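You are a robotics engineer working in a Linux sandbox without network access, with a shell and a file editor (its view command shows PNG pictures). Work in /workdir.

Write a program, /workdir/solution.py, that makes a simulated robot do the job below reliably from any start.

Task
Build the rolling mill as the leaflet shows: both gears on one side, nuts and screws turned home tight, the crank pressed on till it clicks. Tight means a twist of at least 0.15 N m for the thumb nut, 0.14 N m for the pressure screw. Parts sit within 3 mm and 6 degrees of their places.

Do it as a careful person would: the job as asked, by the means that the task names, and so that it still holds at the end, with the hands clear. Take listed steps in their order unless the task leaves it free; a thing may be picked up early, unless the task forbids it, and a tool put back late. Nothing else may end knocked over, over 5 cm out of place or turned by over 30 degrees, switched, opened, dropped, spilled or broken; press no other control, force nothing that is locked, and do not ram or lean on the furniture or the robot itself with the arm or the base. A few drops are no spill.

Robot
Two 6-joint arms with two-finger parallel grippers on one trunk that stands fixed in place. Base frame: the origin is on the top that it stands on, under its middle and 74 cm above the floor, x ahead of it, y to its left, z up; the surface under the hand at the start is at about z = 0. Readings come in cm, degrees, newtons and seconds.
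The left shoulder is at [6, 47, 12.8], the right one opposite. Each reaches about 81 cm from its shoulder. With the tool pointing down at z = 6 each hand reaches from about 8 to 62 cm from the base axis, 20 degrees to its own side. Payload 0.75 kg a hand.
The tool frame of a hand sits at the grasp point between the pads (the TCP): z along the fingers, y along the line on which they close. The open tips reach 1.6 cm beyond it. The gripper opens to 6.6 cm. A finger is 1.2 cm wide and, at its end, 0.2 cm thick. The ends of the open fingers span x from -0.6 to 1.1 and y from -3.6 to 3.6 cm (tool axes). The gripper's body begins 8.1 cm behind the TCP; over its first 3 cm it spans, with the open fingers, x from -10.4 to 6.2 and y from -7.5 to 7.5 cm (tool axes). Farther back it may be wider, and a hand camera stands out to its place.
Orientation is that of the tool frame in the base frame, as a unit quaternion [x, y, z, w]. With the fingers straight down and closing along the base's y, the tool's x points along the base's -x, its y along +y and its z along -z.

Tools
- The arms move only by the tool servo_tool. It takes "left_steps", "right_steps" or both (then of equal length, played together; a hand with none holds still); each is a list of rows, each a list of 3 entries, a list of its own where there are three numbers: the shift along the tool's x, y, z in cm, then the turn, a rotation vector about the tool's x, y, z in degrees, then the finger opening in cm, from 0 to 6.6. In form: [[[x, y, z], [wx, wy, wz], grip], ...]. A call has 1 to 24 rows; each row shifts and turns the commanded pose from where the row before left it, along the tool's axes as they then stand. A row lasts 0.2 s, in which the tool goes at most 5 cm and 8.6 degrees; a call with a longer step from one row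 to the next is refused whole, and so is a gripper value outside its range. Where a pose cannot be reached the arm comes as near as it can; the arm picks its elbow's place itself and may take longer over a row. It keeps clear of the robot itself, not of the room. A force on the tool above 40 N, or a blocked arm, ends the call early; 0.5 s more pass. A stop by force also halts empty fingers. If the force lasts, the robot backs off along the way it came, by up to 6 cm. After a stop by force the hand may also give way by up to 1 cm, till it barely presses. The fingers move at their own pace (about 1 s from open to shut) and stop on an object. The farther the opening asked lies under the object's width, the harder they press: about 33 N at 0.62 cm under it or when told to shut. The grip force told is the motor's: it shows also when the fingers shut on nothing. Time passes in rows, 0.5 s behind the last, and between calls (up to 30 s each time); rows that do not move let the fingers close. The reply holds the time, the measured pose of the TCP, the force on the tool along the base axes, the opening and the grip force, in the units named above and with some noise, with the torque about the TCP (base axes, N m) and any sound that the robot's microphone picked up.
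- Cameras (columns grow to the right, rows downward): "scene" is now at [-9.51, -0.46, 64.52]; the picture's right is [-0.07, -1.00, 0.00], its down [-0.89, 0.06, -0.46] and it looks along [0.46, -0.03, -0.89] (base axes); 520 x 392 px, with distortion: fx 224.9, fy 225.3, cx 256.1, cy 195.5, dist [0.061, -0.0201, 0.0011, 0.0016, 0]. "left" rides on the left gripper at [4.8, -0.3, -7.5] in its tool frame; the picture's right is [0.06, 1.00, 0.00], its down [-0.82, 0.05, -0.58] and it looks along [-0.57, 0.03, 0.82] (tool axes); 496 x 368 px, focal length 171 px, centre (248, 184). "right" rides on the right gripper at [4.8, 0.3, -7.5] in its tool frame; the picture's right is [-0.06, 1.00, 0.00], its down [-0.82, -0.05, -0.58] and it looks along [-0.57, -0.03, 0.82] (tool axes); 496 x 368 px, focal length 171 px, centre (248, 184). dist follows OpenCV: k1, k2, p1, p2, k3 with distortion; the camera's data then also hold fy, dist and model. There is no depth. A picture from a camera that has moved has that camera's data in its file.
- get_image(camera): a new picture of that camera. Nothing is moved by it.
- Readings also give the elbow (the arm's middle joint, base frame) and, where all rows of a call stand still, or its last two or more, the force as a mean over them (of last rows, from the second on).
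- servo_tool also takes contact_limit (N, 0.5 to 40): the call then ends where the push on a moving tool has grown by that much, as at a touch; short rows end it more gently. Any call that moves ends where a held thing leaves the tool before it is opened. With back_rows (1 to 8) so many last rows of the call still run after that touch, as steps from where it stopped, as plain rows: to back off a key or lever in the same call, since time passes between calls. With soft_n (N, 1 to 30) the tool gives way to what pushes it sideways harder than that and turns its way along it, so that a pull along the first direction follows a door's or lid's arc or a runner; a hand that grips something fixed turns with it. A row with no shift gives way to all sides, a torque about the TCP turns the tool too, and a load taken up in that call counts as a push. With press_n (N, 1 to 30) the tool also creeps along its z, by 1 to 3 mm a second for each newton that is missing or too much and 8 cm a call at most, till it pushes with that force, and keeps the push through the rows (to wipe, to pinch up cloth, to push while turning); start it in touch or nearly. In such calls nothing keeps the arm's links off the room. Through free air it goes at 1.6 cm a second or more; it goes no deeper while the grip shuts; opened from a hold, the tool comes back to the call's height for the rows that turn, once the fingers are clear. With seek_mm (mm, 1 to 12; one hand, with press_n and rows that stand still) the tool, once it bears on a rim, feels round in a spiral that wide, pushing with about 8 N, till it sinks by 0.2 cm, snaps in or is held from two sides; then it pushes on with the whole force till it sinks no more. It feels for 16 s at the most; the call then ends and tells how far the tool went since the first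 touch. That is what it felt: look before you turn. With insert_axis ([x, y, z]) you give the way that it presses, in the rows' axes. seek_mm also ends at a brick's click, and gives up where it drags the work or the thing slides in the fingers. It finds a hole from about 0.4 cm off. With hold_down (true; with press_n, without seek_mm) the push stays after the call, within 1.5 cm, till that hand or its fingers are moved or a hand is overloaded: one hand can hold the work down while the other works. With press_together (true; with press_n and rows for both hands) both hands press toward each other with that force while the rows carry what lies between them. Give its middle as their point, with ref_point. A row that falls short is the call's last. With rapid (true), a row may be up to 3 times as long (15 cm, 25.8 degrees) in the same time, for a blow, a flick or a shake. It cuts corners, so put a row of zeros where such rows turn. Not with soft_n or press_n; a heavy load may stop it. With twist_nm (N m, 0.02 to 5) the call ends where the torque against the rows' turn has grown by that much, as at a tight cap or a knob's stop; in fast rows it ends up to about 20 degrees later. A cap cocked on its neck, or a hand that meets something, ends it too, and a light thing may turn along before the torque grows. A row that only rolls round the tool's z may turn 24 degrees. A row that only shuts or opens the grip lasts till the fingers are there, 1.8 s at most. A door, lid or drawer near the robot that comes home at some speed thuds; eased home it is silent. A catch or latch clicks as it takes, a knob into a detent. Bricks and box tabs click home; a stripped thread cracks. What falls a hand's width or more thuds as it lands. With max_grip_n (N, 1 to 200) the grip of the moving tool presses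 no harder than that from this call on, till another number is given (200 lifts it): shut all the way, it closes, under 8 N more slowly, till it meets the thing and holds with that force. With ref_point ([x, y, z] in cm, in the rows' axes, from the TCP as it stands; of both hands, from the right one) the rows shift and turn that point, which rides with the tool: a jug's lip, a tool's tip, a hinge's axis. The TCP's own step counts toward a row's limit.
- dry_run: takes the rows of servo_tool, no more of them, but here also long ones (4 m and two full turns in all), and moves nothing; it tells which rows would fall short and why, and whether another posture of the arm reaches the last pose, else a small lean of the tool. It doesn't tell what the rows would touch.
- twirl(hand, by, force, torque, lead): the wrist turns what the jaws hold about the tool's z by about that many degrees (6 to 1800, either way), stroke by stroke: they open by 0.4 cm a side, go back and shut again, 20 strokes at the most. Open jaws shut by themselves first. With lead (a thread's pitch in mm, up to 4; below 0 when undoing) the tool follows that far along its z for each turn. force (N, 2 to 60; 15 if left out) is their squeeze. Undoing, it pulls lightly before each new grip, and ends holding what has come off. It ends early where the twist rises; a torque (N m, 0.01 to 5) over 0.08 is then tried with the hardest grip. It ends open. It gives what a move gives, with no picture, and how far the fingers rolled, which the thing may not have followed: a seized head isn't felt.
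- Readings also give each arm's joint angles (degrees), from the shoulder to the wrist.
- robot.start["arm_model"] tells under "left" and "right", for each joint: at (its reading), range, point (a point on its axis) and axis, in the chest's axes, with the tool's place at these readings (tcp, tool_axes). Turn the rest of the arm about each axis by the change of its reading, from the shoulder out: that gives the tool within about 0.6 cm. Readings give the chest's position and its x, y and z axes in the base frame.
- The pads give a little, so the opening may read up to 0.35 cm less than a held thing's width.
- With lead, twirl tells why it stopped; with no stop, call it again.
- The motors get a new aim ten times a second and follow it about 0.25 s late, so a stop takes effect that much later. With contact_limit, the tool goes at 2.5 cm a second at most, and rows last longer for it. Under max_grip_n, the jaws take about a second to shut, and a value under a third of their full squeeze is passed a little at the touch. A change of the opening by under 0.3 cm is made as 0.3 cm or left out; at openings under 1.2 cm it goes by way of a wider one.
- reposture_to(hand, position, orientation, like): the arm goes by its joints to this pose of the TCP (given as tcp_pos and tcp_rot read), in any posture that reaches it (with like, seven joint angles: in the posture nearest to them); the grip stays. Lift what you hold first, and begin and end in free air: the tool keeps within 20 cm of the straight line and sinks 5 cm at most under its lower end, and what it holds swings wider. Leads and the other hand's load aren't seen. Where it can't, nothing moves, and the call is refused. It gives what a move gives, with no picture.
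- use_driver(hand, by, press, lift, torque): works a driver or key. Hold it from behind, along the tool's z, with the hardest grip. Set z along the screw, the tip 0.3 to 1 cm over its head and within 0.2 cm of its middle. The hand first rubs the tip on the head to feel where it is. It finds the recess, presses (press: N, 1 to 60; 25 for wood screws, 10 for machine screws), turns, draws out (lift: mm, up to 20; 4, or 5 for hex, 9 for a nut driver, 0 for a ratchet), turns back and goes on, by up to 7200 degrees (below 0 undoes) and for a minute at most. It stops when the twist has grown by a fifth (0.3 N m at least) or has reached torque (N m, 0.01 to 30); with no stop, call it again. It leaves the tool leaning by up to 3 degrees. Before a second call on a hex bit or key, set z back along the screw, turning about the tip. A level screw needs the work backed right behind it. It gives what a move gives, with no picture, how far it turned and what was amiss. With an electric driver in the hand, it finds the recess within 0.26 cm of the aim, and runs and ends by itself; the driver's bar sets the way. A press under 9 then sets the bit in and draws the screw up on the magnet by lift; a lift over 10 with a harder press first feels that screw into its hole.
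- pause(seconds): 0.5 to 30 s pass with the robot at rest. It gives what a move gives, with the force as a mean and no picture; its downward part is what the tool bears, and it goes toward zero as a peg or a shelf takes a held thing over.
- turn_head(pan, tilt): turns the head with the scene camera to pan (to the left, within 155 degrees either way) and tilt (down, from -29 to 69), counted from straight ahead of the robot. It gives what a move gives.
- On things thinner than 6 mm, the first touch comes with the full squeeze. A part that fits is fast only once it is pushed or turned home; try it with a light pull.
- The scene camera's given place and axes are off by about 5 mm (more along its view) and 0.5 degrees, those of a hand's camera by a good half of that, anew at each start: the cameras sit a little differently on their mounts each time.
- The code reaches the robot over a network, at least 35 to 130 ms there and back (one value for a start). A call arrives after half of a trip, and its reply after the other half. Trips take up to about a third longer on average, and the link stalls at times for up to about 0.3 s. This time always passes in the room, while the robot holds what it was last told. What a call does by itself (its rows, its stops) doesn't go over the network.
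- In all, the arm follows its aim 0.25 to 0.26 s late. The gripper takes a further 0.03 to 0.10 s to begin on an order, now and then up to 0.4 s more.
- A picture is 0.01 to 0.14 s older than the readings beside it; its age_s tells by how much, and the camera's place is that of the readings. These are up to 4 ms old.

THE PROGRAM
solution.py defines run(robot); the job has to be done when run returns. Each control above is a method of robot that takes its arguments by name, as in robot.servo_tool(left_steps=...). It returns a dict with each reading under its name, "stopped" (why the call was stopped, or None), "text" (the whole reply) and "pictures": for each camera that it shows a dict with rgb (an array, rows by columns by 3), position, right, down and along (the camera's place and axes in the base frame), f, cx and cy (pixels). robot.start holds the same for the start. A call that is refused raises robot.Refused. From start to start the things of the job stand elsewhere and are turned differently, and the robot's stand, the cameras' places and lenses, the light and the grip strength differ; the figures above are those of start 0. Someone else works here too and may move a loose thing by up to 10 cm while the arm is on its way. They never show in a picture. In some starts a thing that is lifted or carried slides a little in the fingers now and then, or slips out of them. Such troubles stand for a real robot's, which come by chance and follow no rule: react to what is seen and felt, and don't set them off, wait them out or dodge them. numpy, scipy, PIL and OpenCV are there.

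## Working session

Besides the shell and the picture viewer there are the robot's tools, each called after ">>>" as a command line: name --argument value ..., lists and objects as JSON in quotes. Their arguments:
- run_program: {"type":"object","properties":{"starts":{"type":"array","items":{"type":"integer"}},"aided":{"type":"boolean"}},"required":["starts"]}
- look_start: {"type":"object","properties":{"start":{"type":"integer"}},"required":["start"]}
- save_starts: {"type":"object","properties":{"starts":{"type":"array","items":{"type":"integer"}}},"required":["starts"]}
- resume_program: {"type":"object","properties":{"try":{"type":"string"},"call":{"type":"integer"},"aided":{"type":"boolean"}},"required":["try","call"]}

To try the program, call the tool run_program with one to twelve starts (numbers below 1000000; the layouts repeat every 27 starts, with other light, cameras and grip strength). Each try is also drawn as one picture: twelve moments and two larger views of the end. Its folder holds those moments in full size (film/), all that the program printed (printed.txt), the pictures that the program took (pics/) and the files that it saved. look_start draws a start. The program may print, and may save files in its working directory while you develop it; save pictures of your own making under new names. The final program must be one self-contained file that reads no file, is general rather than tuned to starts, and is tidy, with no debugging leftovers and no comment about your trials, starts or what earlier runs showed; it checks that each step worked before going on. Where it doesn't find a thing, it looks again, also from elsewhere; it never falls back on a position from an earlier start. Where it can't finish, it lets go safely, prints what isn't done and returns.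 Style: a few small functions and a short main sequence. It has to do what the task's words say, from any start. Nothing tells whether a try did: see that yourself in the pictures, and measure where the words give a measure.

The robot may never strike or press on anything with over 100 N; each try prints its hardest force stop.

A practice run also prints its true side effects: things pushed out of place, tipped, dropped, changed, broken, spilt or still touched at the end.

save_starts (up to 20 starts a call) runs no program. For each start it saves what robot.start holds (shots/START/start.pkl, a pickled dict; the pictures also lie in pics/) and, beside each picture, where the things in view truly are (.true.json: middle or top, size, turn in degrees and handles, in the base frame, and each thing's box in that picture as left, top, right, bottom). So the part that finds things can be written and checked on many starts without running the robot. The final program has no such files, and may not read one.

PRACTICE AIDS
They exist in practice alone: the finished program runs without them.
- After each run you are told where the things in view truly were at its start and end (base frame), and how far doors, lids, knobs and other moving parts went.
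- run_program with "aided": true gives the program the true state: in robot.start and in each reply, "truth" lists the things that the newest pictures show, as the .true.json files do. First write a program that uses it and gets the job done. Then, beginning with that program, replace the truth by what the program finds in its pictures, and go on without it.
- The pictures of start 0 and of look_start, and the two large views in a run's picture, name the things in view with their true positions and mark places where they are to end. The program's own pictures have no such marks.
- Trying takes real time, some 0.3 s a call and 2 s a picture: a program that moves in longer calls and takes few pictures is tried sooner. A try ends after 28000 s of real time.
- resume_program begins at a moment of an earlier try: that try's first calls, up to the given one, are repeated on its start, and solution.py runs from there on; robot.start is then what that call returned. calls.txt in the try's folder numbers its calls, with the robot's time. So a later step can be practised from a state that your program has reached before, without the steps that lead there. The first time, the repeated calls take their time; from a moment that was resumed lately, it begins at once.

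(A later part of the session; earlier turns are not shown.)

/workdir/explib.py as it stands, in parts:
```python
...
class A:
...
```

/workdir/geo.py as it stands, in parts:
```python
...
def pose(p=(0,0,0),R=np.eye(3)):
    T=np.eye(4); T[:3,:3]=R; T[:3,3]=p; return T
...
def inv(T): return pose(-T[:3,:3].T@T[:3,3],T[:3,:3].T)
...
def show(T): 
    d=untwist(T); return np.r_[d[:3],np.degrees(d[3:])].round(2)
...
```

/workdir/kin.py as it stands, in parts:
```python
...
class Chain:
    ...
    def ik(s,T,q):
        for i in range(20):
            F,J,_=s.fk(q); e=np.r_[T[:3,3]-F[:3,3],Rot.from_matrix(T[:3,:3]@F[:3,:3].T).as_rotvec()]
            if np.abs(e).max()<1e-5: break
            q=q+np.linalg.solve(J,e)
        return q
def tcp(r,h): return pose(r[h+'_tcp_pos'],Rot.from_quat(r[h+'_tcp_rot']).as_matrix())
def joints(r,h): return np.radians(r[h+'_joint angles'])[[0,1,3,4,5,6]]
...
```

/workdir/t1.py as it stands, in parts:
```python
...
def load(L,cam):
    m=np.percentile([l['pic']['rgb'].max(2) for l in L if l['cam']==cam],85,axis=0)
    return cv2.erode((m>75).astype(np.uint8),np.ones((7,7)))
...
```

View /workdir/v/a.png

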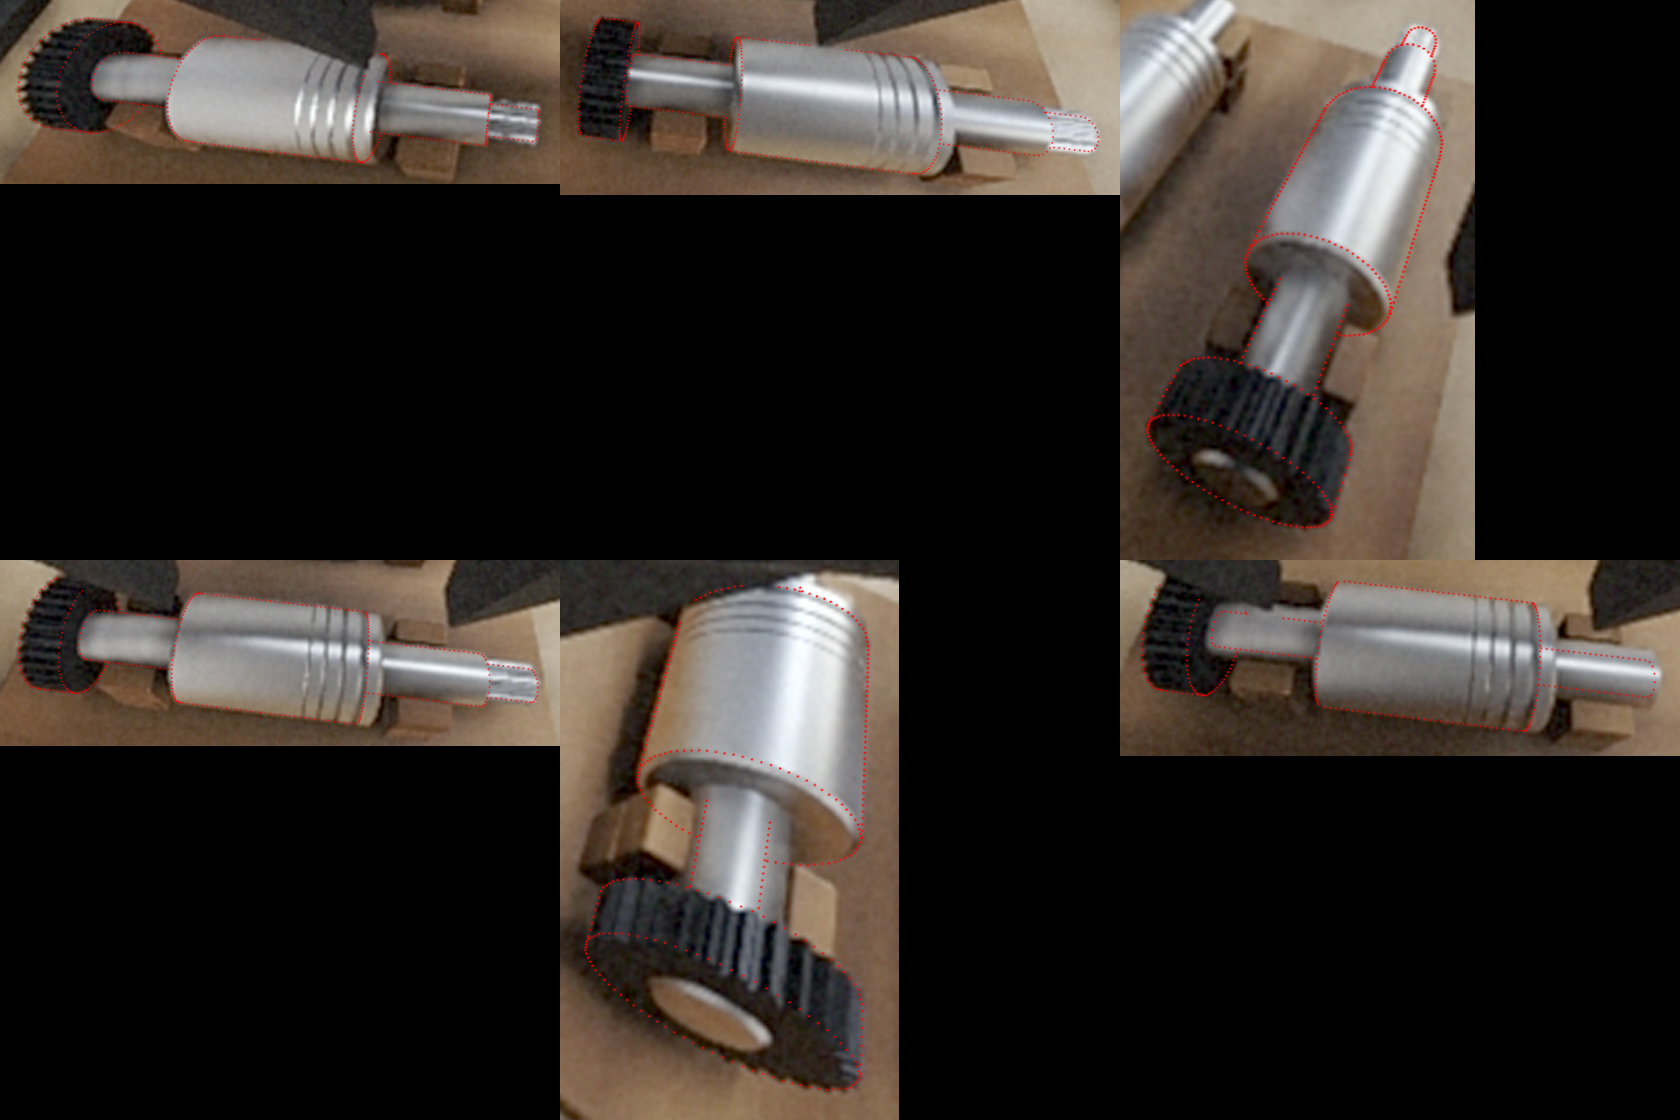

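```bash
cd /workdir
ls shots/3 shots/3/pics; python3 - <<'E'
import cv2,numpy as np
ims=[]
for s in range(20):
    im=cv2.imread('/workdir/shots/%d/pics/000_scene.png'%s)[130:300,100:420]; im=cv2.resize(im,None,fx=1.5,fy=1.5,interpolation=cv2.INTER_CUBIC); cv2.putText(im,str(s),(3,14),0,.5,(0,255,255),1); ims.append(im)
cv2.imwrite('/workdir/v/a.png',np.vstack([np.hstack(ims[i:i+4]) for i in range(0,20,4)]))
import pickle; st=pickle.load(open('/workdir/shots/3/start.pkl','rb')); print(st['arm_model']['right']['range'],st['arm_model']['left']['range'],st['arm_model']['right']['point'],st['arm_model']['right']['at'])
E
```

```text
shots/3:
pics
start.pkl

shots/3/pics:
000_left.json
000_left.png
000_left.true.json
000_right.json
000_right.png
000_right.true.json
000_scene.json
000_scene.png
000_scene.true.json
[[-175.0, 175.0], [-104.0, 70.0], [0.0, 0.0], [2.0, 178.0], [-175.0, 175.0], [-105.0, 126.0], [-175.0, 175.0]] [[-175.0, 175.0], [-104.0, 70.0], [0.0, 0.0], [2.0, 178.0], [-175.0, 175.0], [-105.0, 126.0], [-175.0, 175.0]] [[6.0, -47.0, -4.8], [6.0, -47.0, 0.0], [6.0, -47.0, 0.0], [3.45, -48.31, 30.45], [19.27, -40.21, 39.62], [27.18, -36.15, 44.2], [27.09, -36.2, 33.73]] [27.11, -16.6, 0.0, 79.33, 0.01, 117.87, 27.13]
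```

View /workdir/v/a.png

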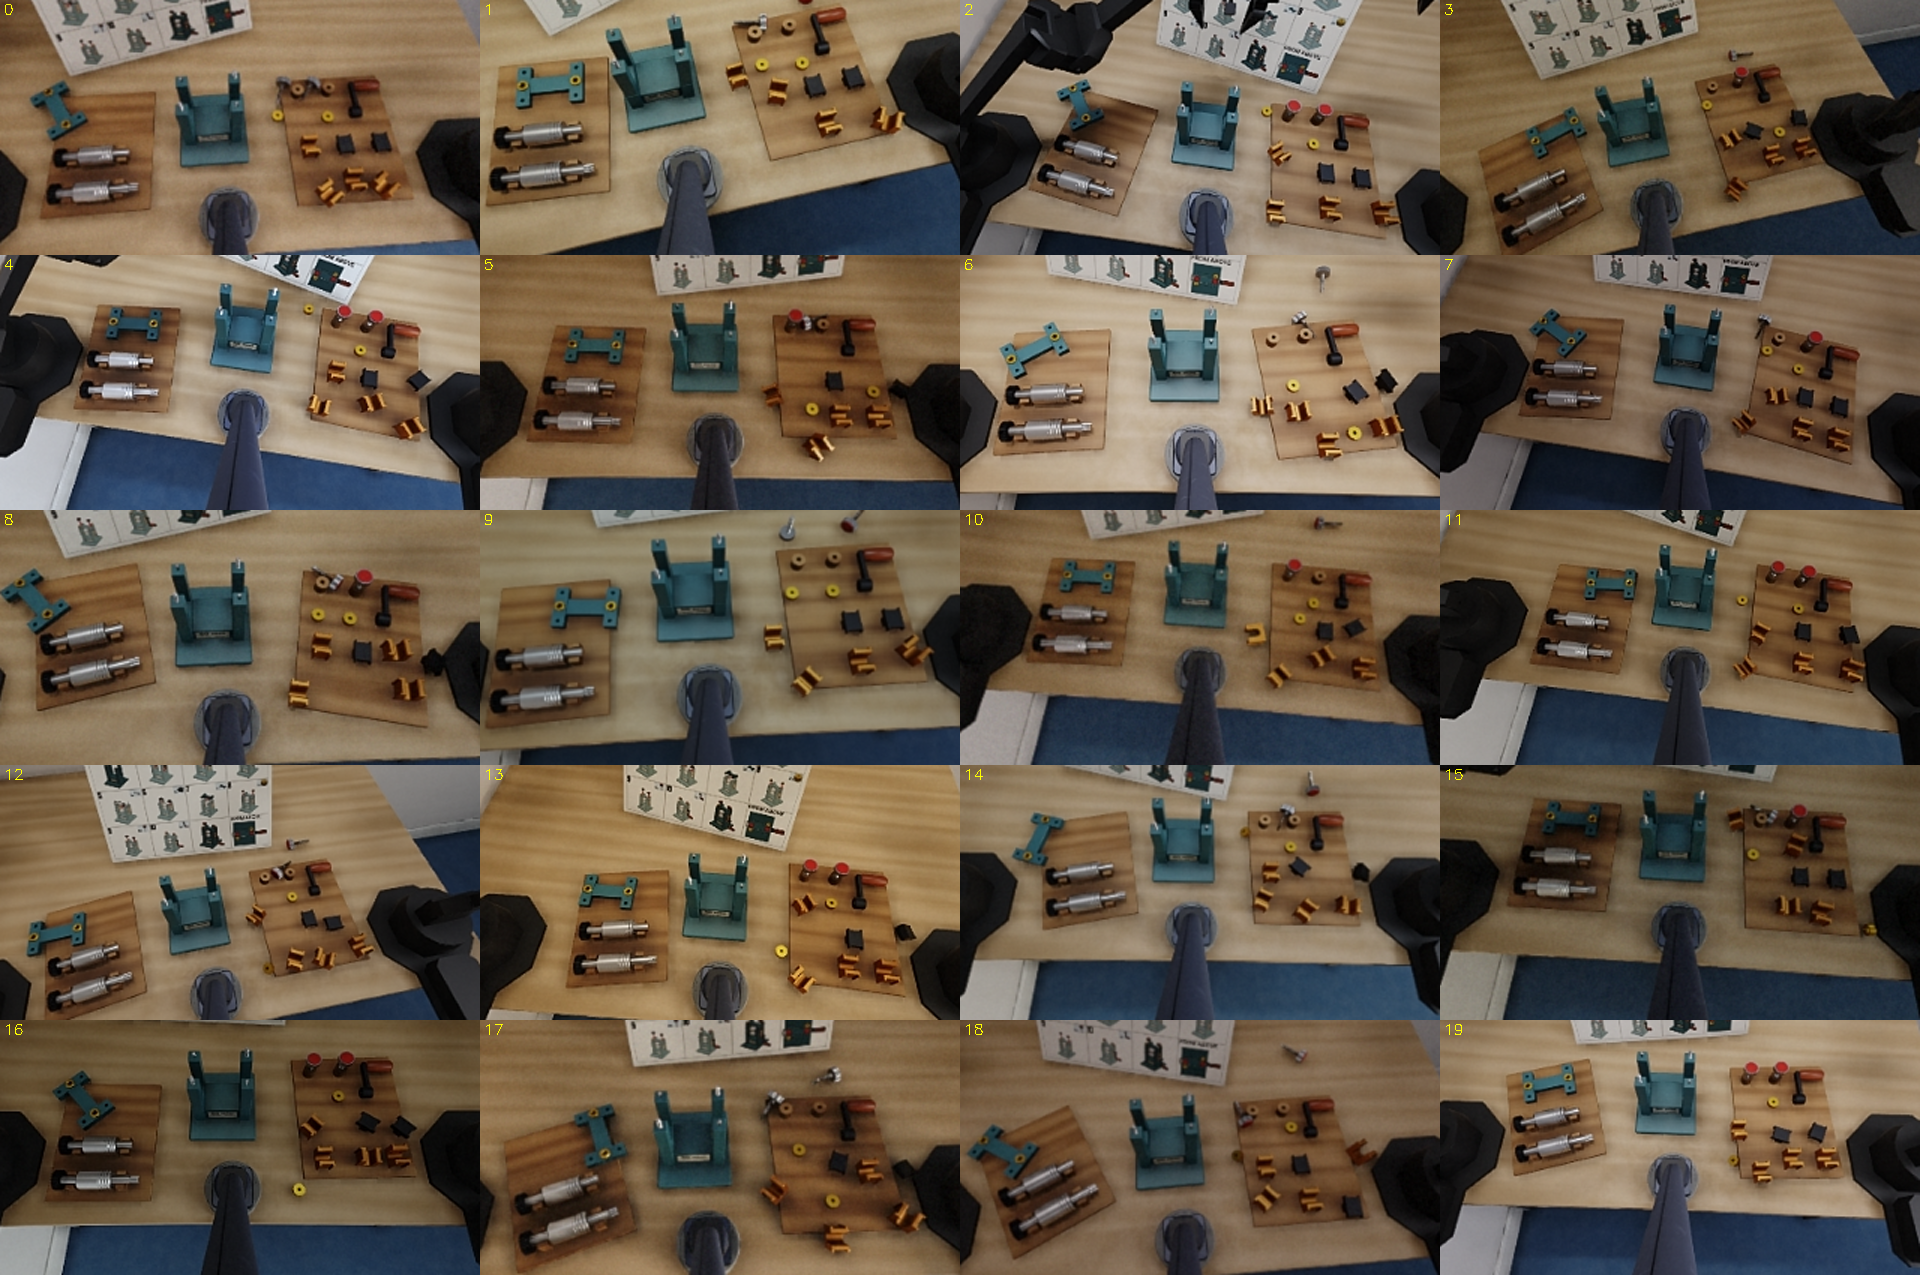

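```bash
mkdir -p /workdir/src && cd /workdir && cat > t16.py <<'E'
from kin import *; import pickle
np.set_printoptions(suppress=True,linewidth=200,precision=2)
def Rz(a): c,s=np.cos(a),np.sin(a); return np.array([[c,-s,0],[s,c,0],[0,0,1]])
def Ry(a): c,s=np.cos(a),np.sin(a); return np.array([[c,0,s],[0,1,0],[-s,0,c]])
L1,L2,L3,DL=30.594,30.,19.97,np.arctan(.2)
def fk(q,S):
    R=Rz(q[0]); W=S+R@(Ry(q[1]+DL)[:,2]*L1+Ry(q[1]+q[2])[:,2]*L2); R=R@Ry(q[1]+q[2])@Rz(q[3])@Ry(q[4])@Rz(q[5]); return pose(W+L3*R[:,2],R)
for run in ('007_start2','007_start5'):
    L=pickle.load(open('runs/%s/log.pkl'%run,'rb')); st=L[0]
    for h,sg in (('right',-1),('left',1)):
        S=np.array([6,47*sg,12.8]); ch=Chain(st,h); LL=[l for l in L[1:] if l['cam']==h]
        E=np.array([show(inv(fk(joints(l['r'],h),S))@tcp(l['r'],h)) for l in LL]); print(run,h,'fk err',E.mean(0),E.std(0),st['chest position'])
        Q=np.array([ch.ik(tcp(l['r'],h),joints(l['r'],h)) for l in LL]); A=np.array([ch.ik(pose(*l['cmd'][h]),q) for l,q in zip(LL,Q)])
        D=[]
        for i in range(1,len(LL)):
            (p0,R0),(p1,R1)=LL[i-1]['cmd'][h],LL[i]['cmd'][h]; rv=Rot.from_matrix(R0.T@R1).as_rotvec()
            D.append(A[i]-ch.ik(pose(p0+.8*(p1-p0),R0@Rot.from_rotvec(rv*.8).as_matrix()),A[i]))
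        D=np.degrees(D); e=np.degrees(Q-A)[1:]; q=Q[1:]
        r2=L2*np.sin(q[:,1]+q[:,2]); r1=r2+L1*np.sin(q[:,1]+DL)
        for j in range(6):
            k=(np.abs(D[:,j])>.5)&(np.abs(e).max(1)<2.6); X=np.c_[np.sign(D[:,j]),np.ones(len(D)),(r1 if j==1 else r2)/10-(4 if j==1 else 2.5)][k][:,:3 if j in(1,2) else 2]
            c=np.linalg.lstsq(X,e[k,j],rcond=None)[0]; print('  j',j,k.sum(),c,(e[k,j]-X@c).std().round(2))
J=pickle.load(open('runs/007_start2/J.pkl','rb')); ch=Chain(pickle.load(open('runs/007_start2/log.pkl','rb'))[0],'right')
for b in range(12):
    B=J[b*40:b*40+40]; j=B[0][0]; print(j,np.round([np.degrees(ch.ik(tcp(r,'right'),q)-q)[j] for _,q,r in B],2).tolist()) if j<3 or b==3 else 0
E
python3 t16.py
```

```text
007_start2 right fk err [ 0.03  0.   -0.   -0.   -0.04  0.04] [0.02 0.04 0.03 0.06 0.05 0.07] [0.01, -0.01, 12.81]
  j 0 2 [ 0.06 -0.01] 0.0
  j 1 4 [-1.   -1.63  2.84] 0.05
  j 2 4 [-1.28 -9.14 21.62] 0.17
  j 3 3 [-0.2 -0.4] 0.04
  j 4 3 [0.11 0.05] 0.17
  j 5 4 [-0.24  0.1 ] 0.1
007_start2 left fk err [60.7  -8.92 -6.3   5.92 -0.01 18.14] [ 15.93  28.32  15.06  41.64   0.09 144.46] [0.01, -0.01, 12.81]
  j 0 30 [-0.07  0.17] 0.15
  j 1 31 [-0.59 -0.31  0.34] 0.17
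  j 2 33 [-0.35  0.66 -0.48] 0.24
  j 3 29 [-0.02 -0.22] 0.33
  j 4 33 [-0.19 -0.27] 0.19
  j 5 32 [-0.09  0.04] 0.34
007_start5 right fk err [ 0.03  0.    0.    0.   -0.03  0.02] [0.02 0.03 0.03 0.06 0.06 0.05] [0.01, -0.01, 12.8]
  j 0 2 [-0.07  0.19] 0.0
  j 1 4 [-1.18 -2.43  3.85] 0.02
  j 2 4 [ -1.51 -10.16  24.23] 0.05
  j 3 3 [-0.08 -0.8 ] 0.03
  j 4 3 [0.12 0.03] 0.14
  j 5 4 [-0.23  0.01] 0.07
007_start5 left fk err [60.86 -9.13 -4.84  5.05 -0.01 37.45] [ 15.89  28.34  15.17  40.75   0.09 140.94] [0.01, -0.01, 12.8]
  j 0 29 [-0.14  0.25] 0.21
  j 1 30 [-0.65  0.73  0.39] 0.19
  j 2 32 [-0.39  0.3  -0.18] 0.29
  j 3 28 [-0.17 -0.96] 0.21
  j 4 32 [-0.18  0.02] 0.3
  j 5 31 [-0.26  0.5 ] 0.35
0 [2.85, 2.85, 2.73, 2.85, 2.75, 2.91, 2.8, 2.81, 2.73, 2.75, 2.88, 3.02, 3.15, 3.02, 3.08, 3.11, 3.13, 3.22, 3.17, 3.23, 3.16, 3.17, 3.25, 3.28, 3.3, 3.29, 3.05, 3.14, 3.22, 3.25, 3.12, 2.99, 2.99, 2.91, 2.93, 2.87, 2.94, 2.93, 2.81, 2.91]
1 [15.9, 14.98, 15.59, 14.27, 15.04, 15.13, 14.03, 13.7, 12.55, 13.1, 12.94, 13.03, 13.76, 14.1, 14.2, 15.51, 16.9, 15.31, 15.98, 17.12, 17.42, 18.98, 18.43, 16.34, 17.97, 16.8, 17.77, 19.73, -198.34, 14.54, 17.49, 17.6, 16.9, 16.02, 14.6, 14.3, 13.78, 12.88, 12.49, 12.48]
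2 [-18.89, -16.83, -16.83, -17.6, -15.73, -13.93, -14.76, -13.97, -13.87, -13.07, -13.07, -13.53, -13.97, -15.13, -16.18, -16.06, -16.45, -18.79, -16.12, -18.79, -20.95, -23.78, -23.68, -23.43, -21.01, -23.6, -23.76, -24.91, -22.07, -25.68, -19.93, -20.35, -18.21, -16.73, -16.9, -15.41, -15.61, -13.07, -13.81, -13.82]
3 [-3.4, -3.52, -3.16, -3.28, -3.4, -3.52, -3.35, -3.35, -3.47, -3.16, -3.03, -3.01, -2.89, -2.89, -3.05, -2.91, -2.79, -3.04, -2.9, -3.06, -3.07, -2.93, -2.81, -3.21, -3.26, -3.14, -3.02, -2.9, -3.04, -2.93, -3.05, -3.15, -3.27, -3.45, -3.48, -3.6, -3.23, -3.36, -3.48, -3.59]
0 [16.14, 16.11, 16.15, 16.22, 16.11, 16.35, 16.37, 16.39, 16.32, 16.35, 16.47, 16.59, 16.55, 16.56, 16.68, 16.61, 16.73, 16.87, 16.82, 16.9, 17.02, 17.01, 17.12, 17.15, 16.69, 16.74, 16.68, 16.78, 16.79, 16.91, 16.79, 16.66, 16.65, 16.52, 16.53, 16.56, 16.44, 16.47, 16.7, 16.58]
1 [1.52, 1.39, 1.12, 1.46, 1.32, 1.47, 1.23, 1.4, 1.13, 0.98, 1.54, 1.8, 1.96, 2.24, 2.28, 2.52, 2.75, 2.45, 2.68, 2.82, 2.73, 2.62, 2.88, 2.81, 3.07, 3.06, 2.79, 2.75, 2.98, 3.14, 2.94, 2.72, 2.47, 2.24, 1.99, 1.74, 1.93, 1.81, 1.9, 1.8]
2 [-4.79, -4.88, -4.6, -4.69, -4.68, -4.84, -4.9, -4.67, -4.63, -4.67, -4.39, -4.17, -4.15, -3.95, -4.12, -4.18, -4.23, -4.37, -4.16, -4.22, -4.3, -4.33, -4.29, -4.3, -4.41, -4.21, -4.48, -4.51, -4.39, -4.44, -4.66, -4.89, -4.87, -4.77, -4.93, -4.86, -4.79, -4.76, -4.94, -4.9]
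```

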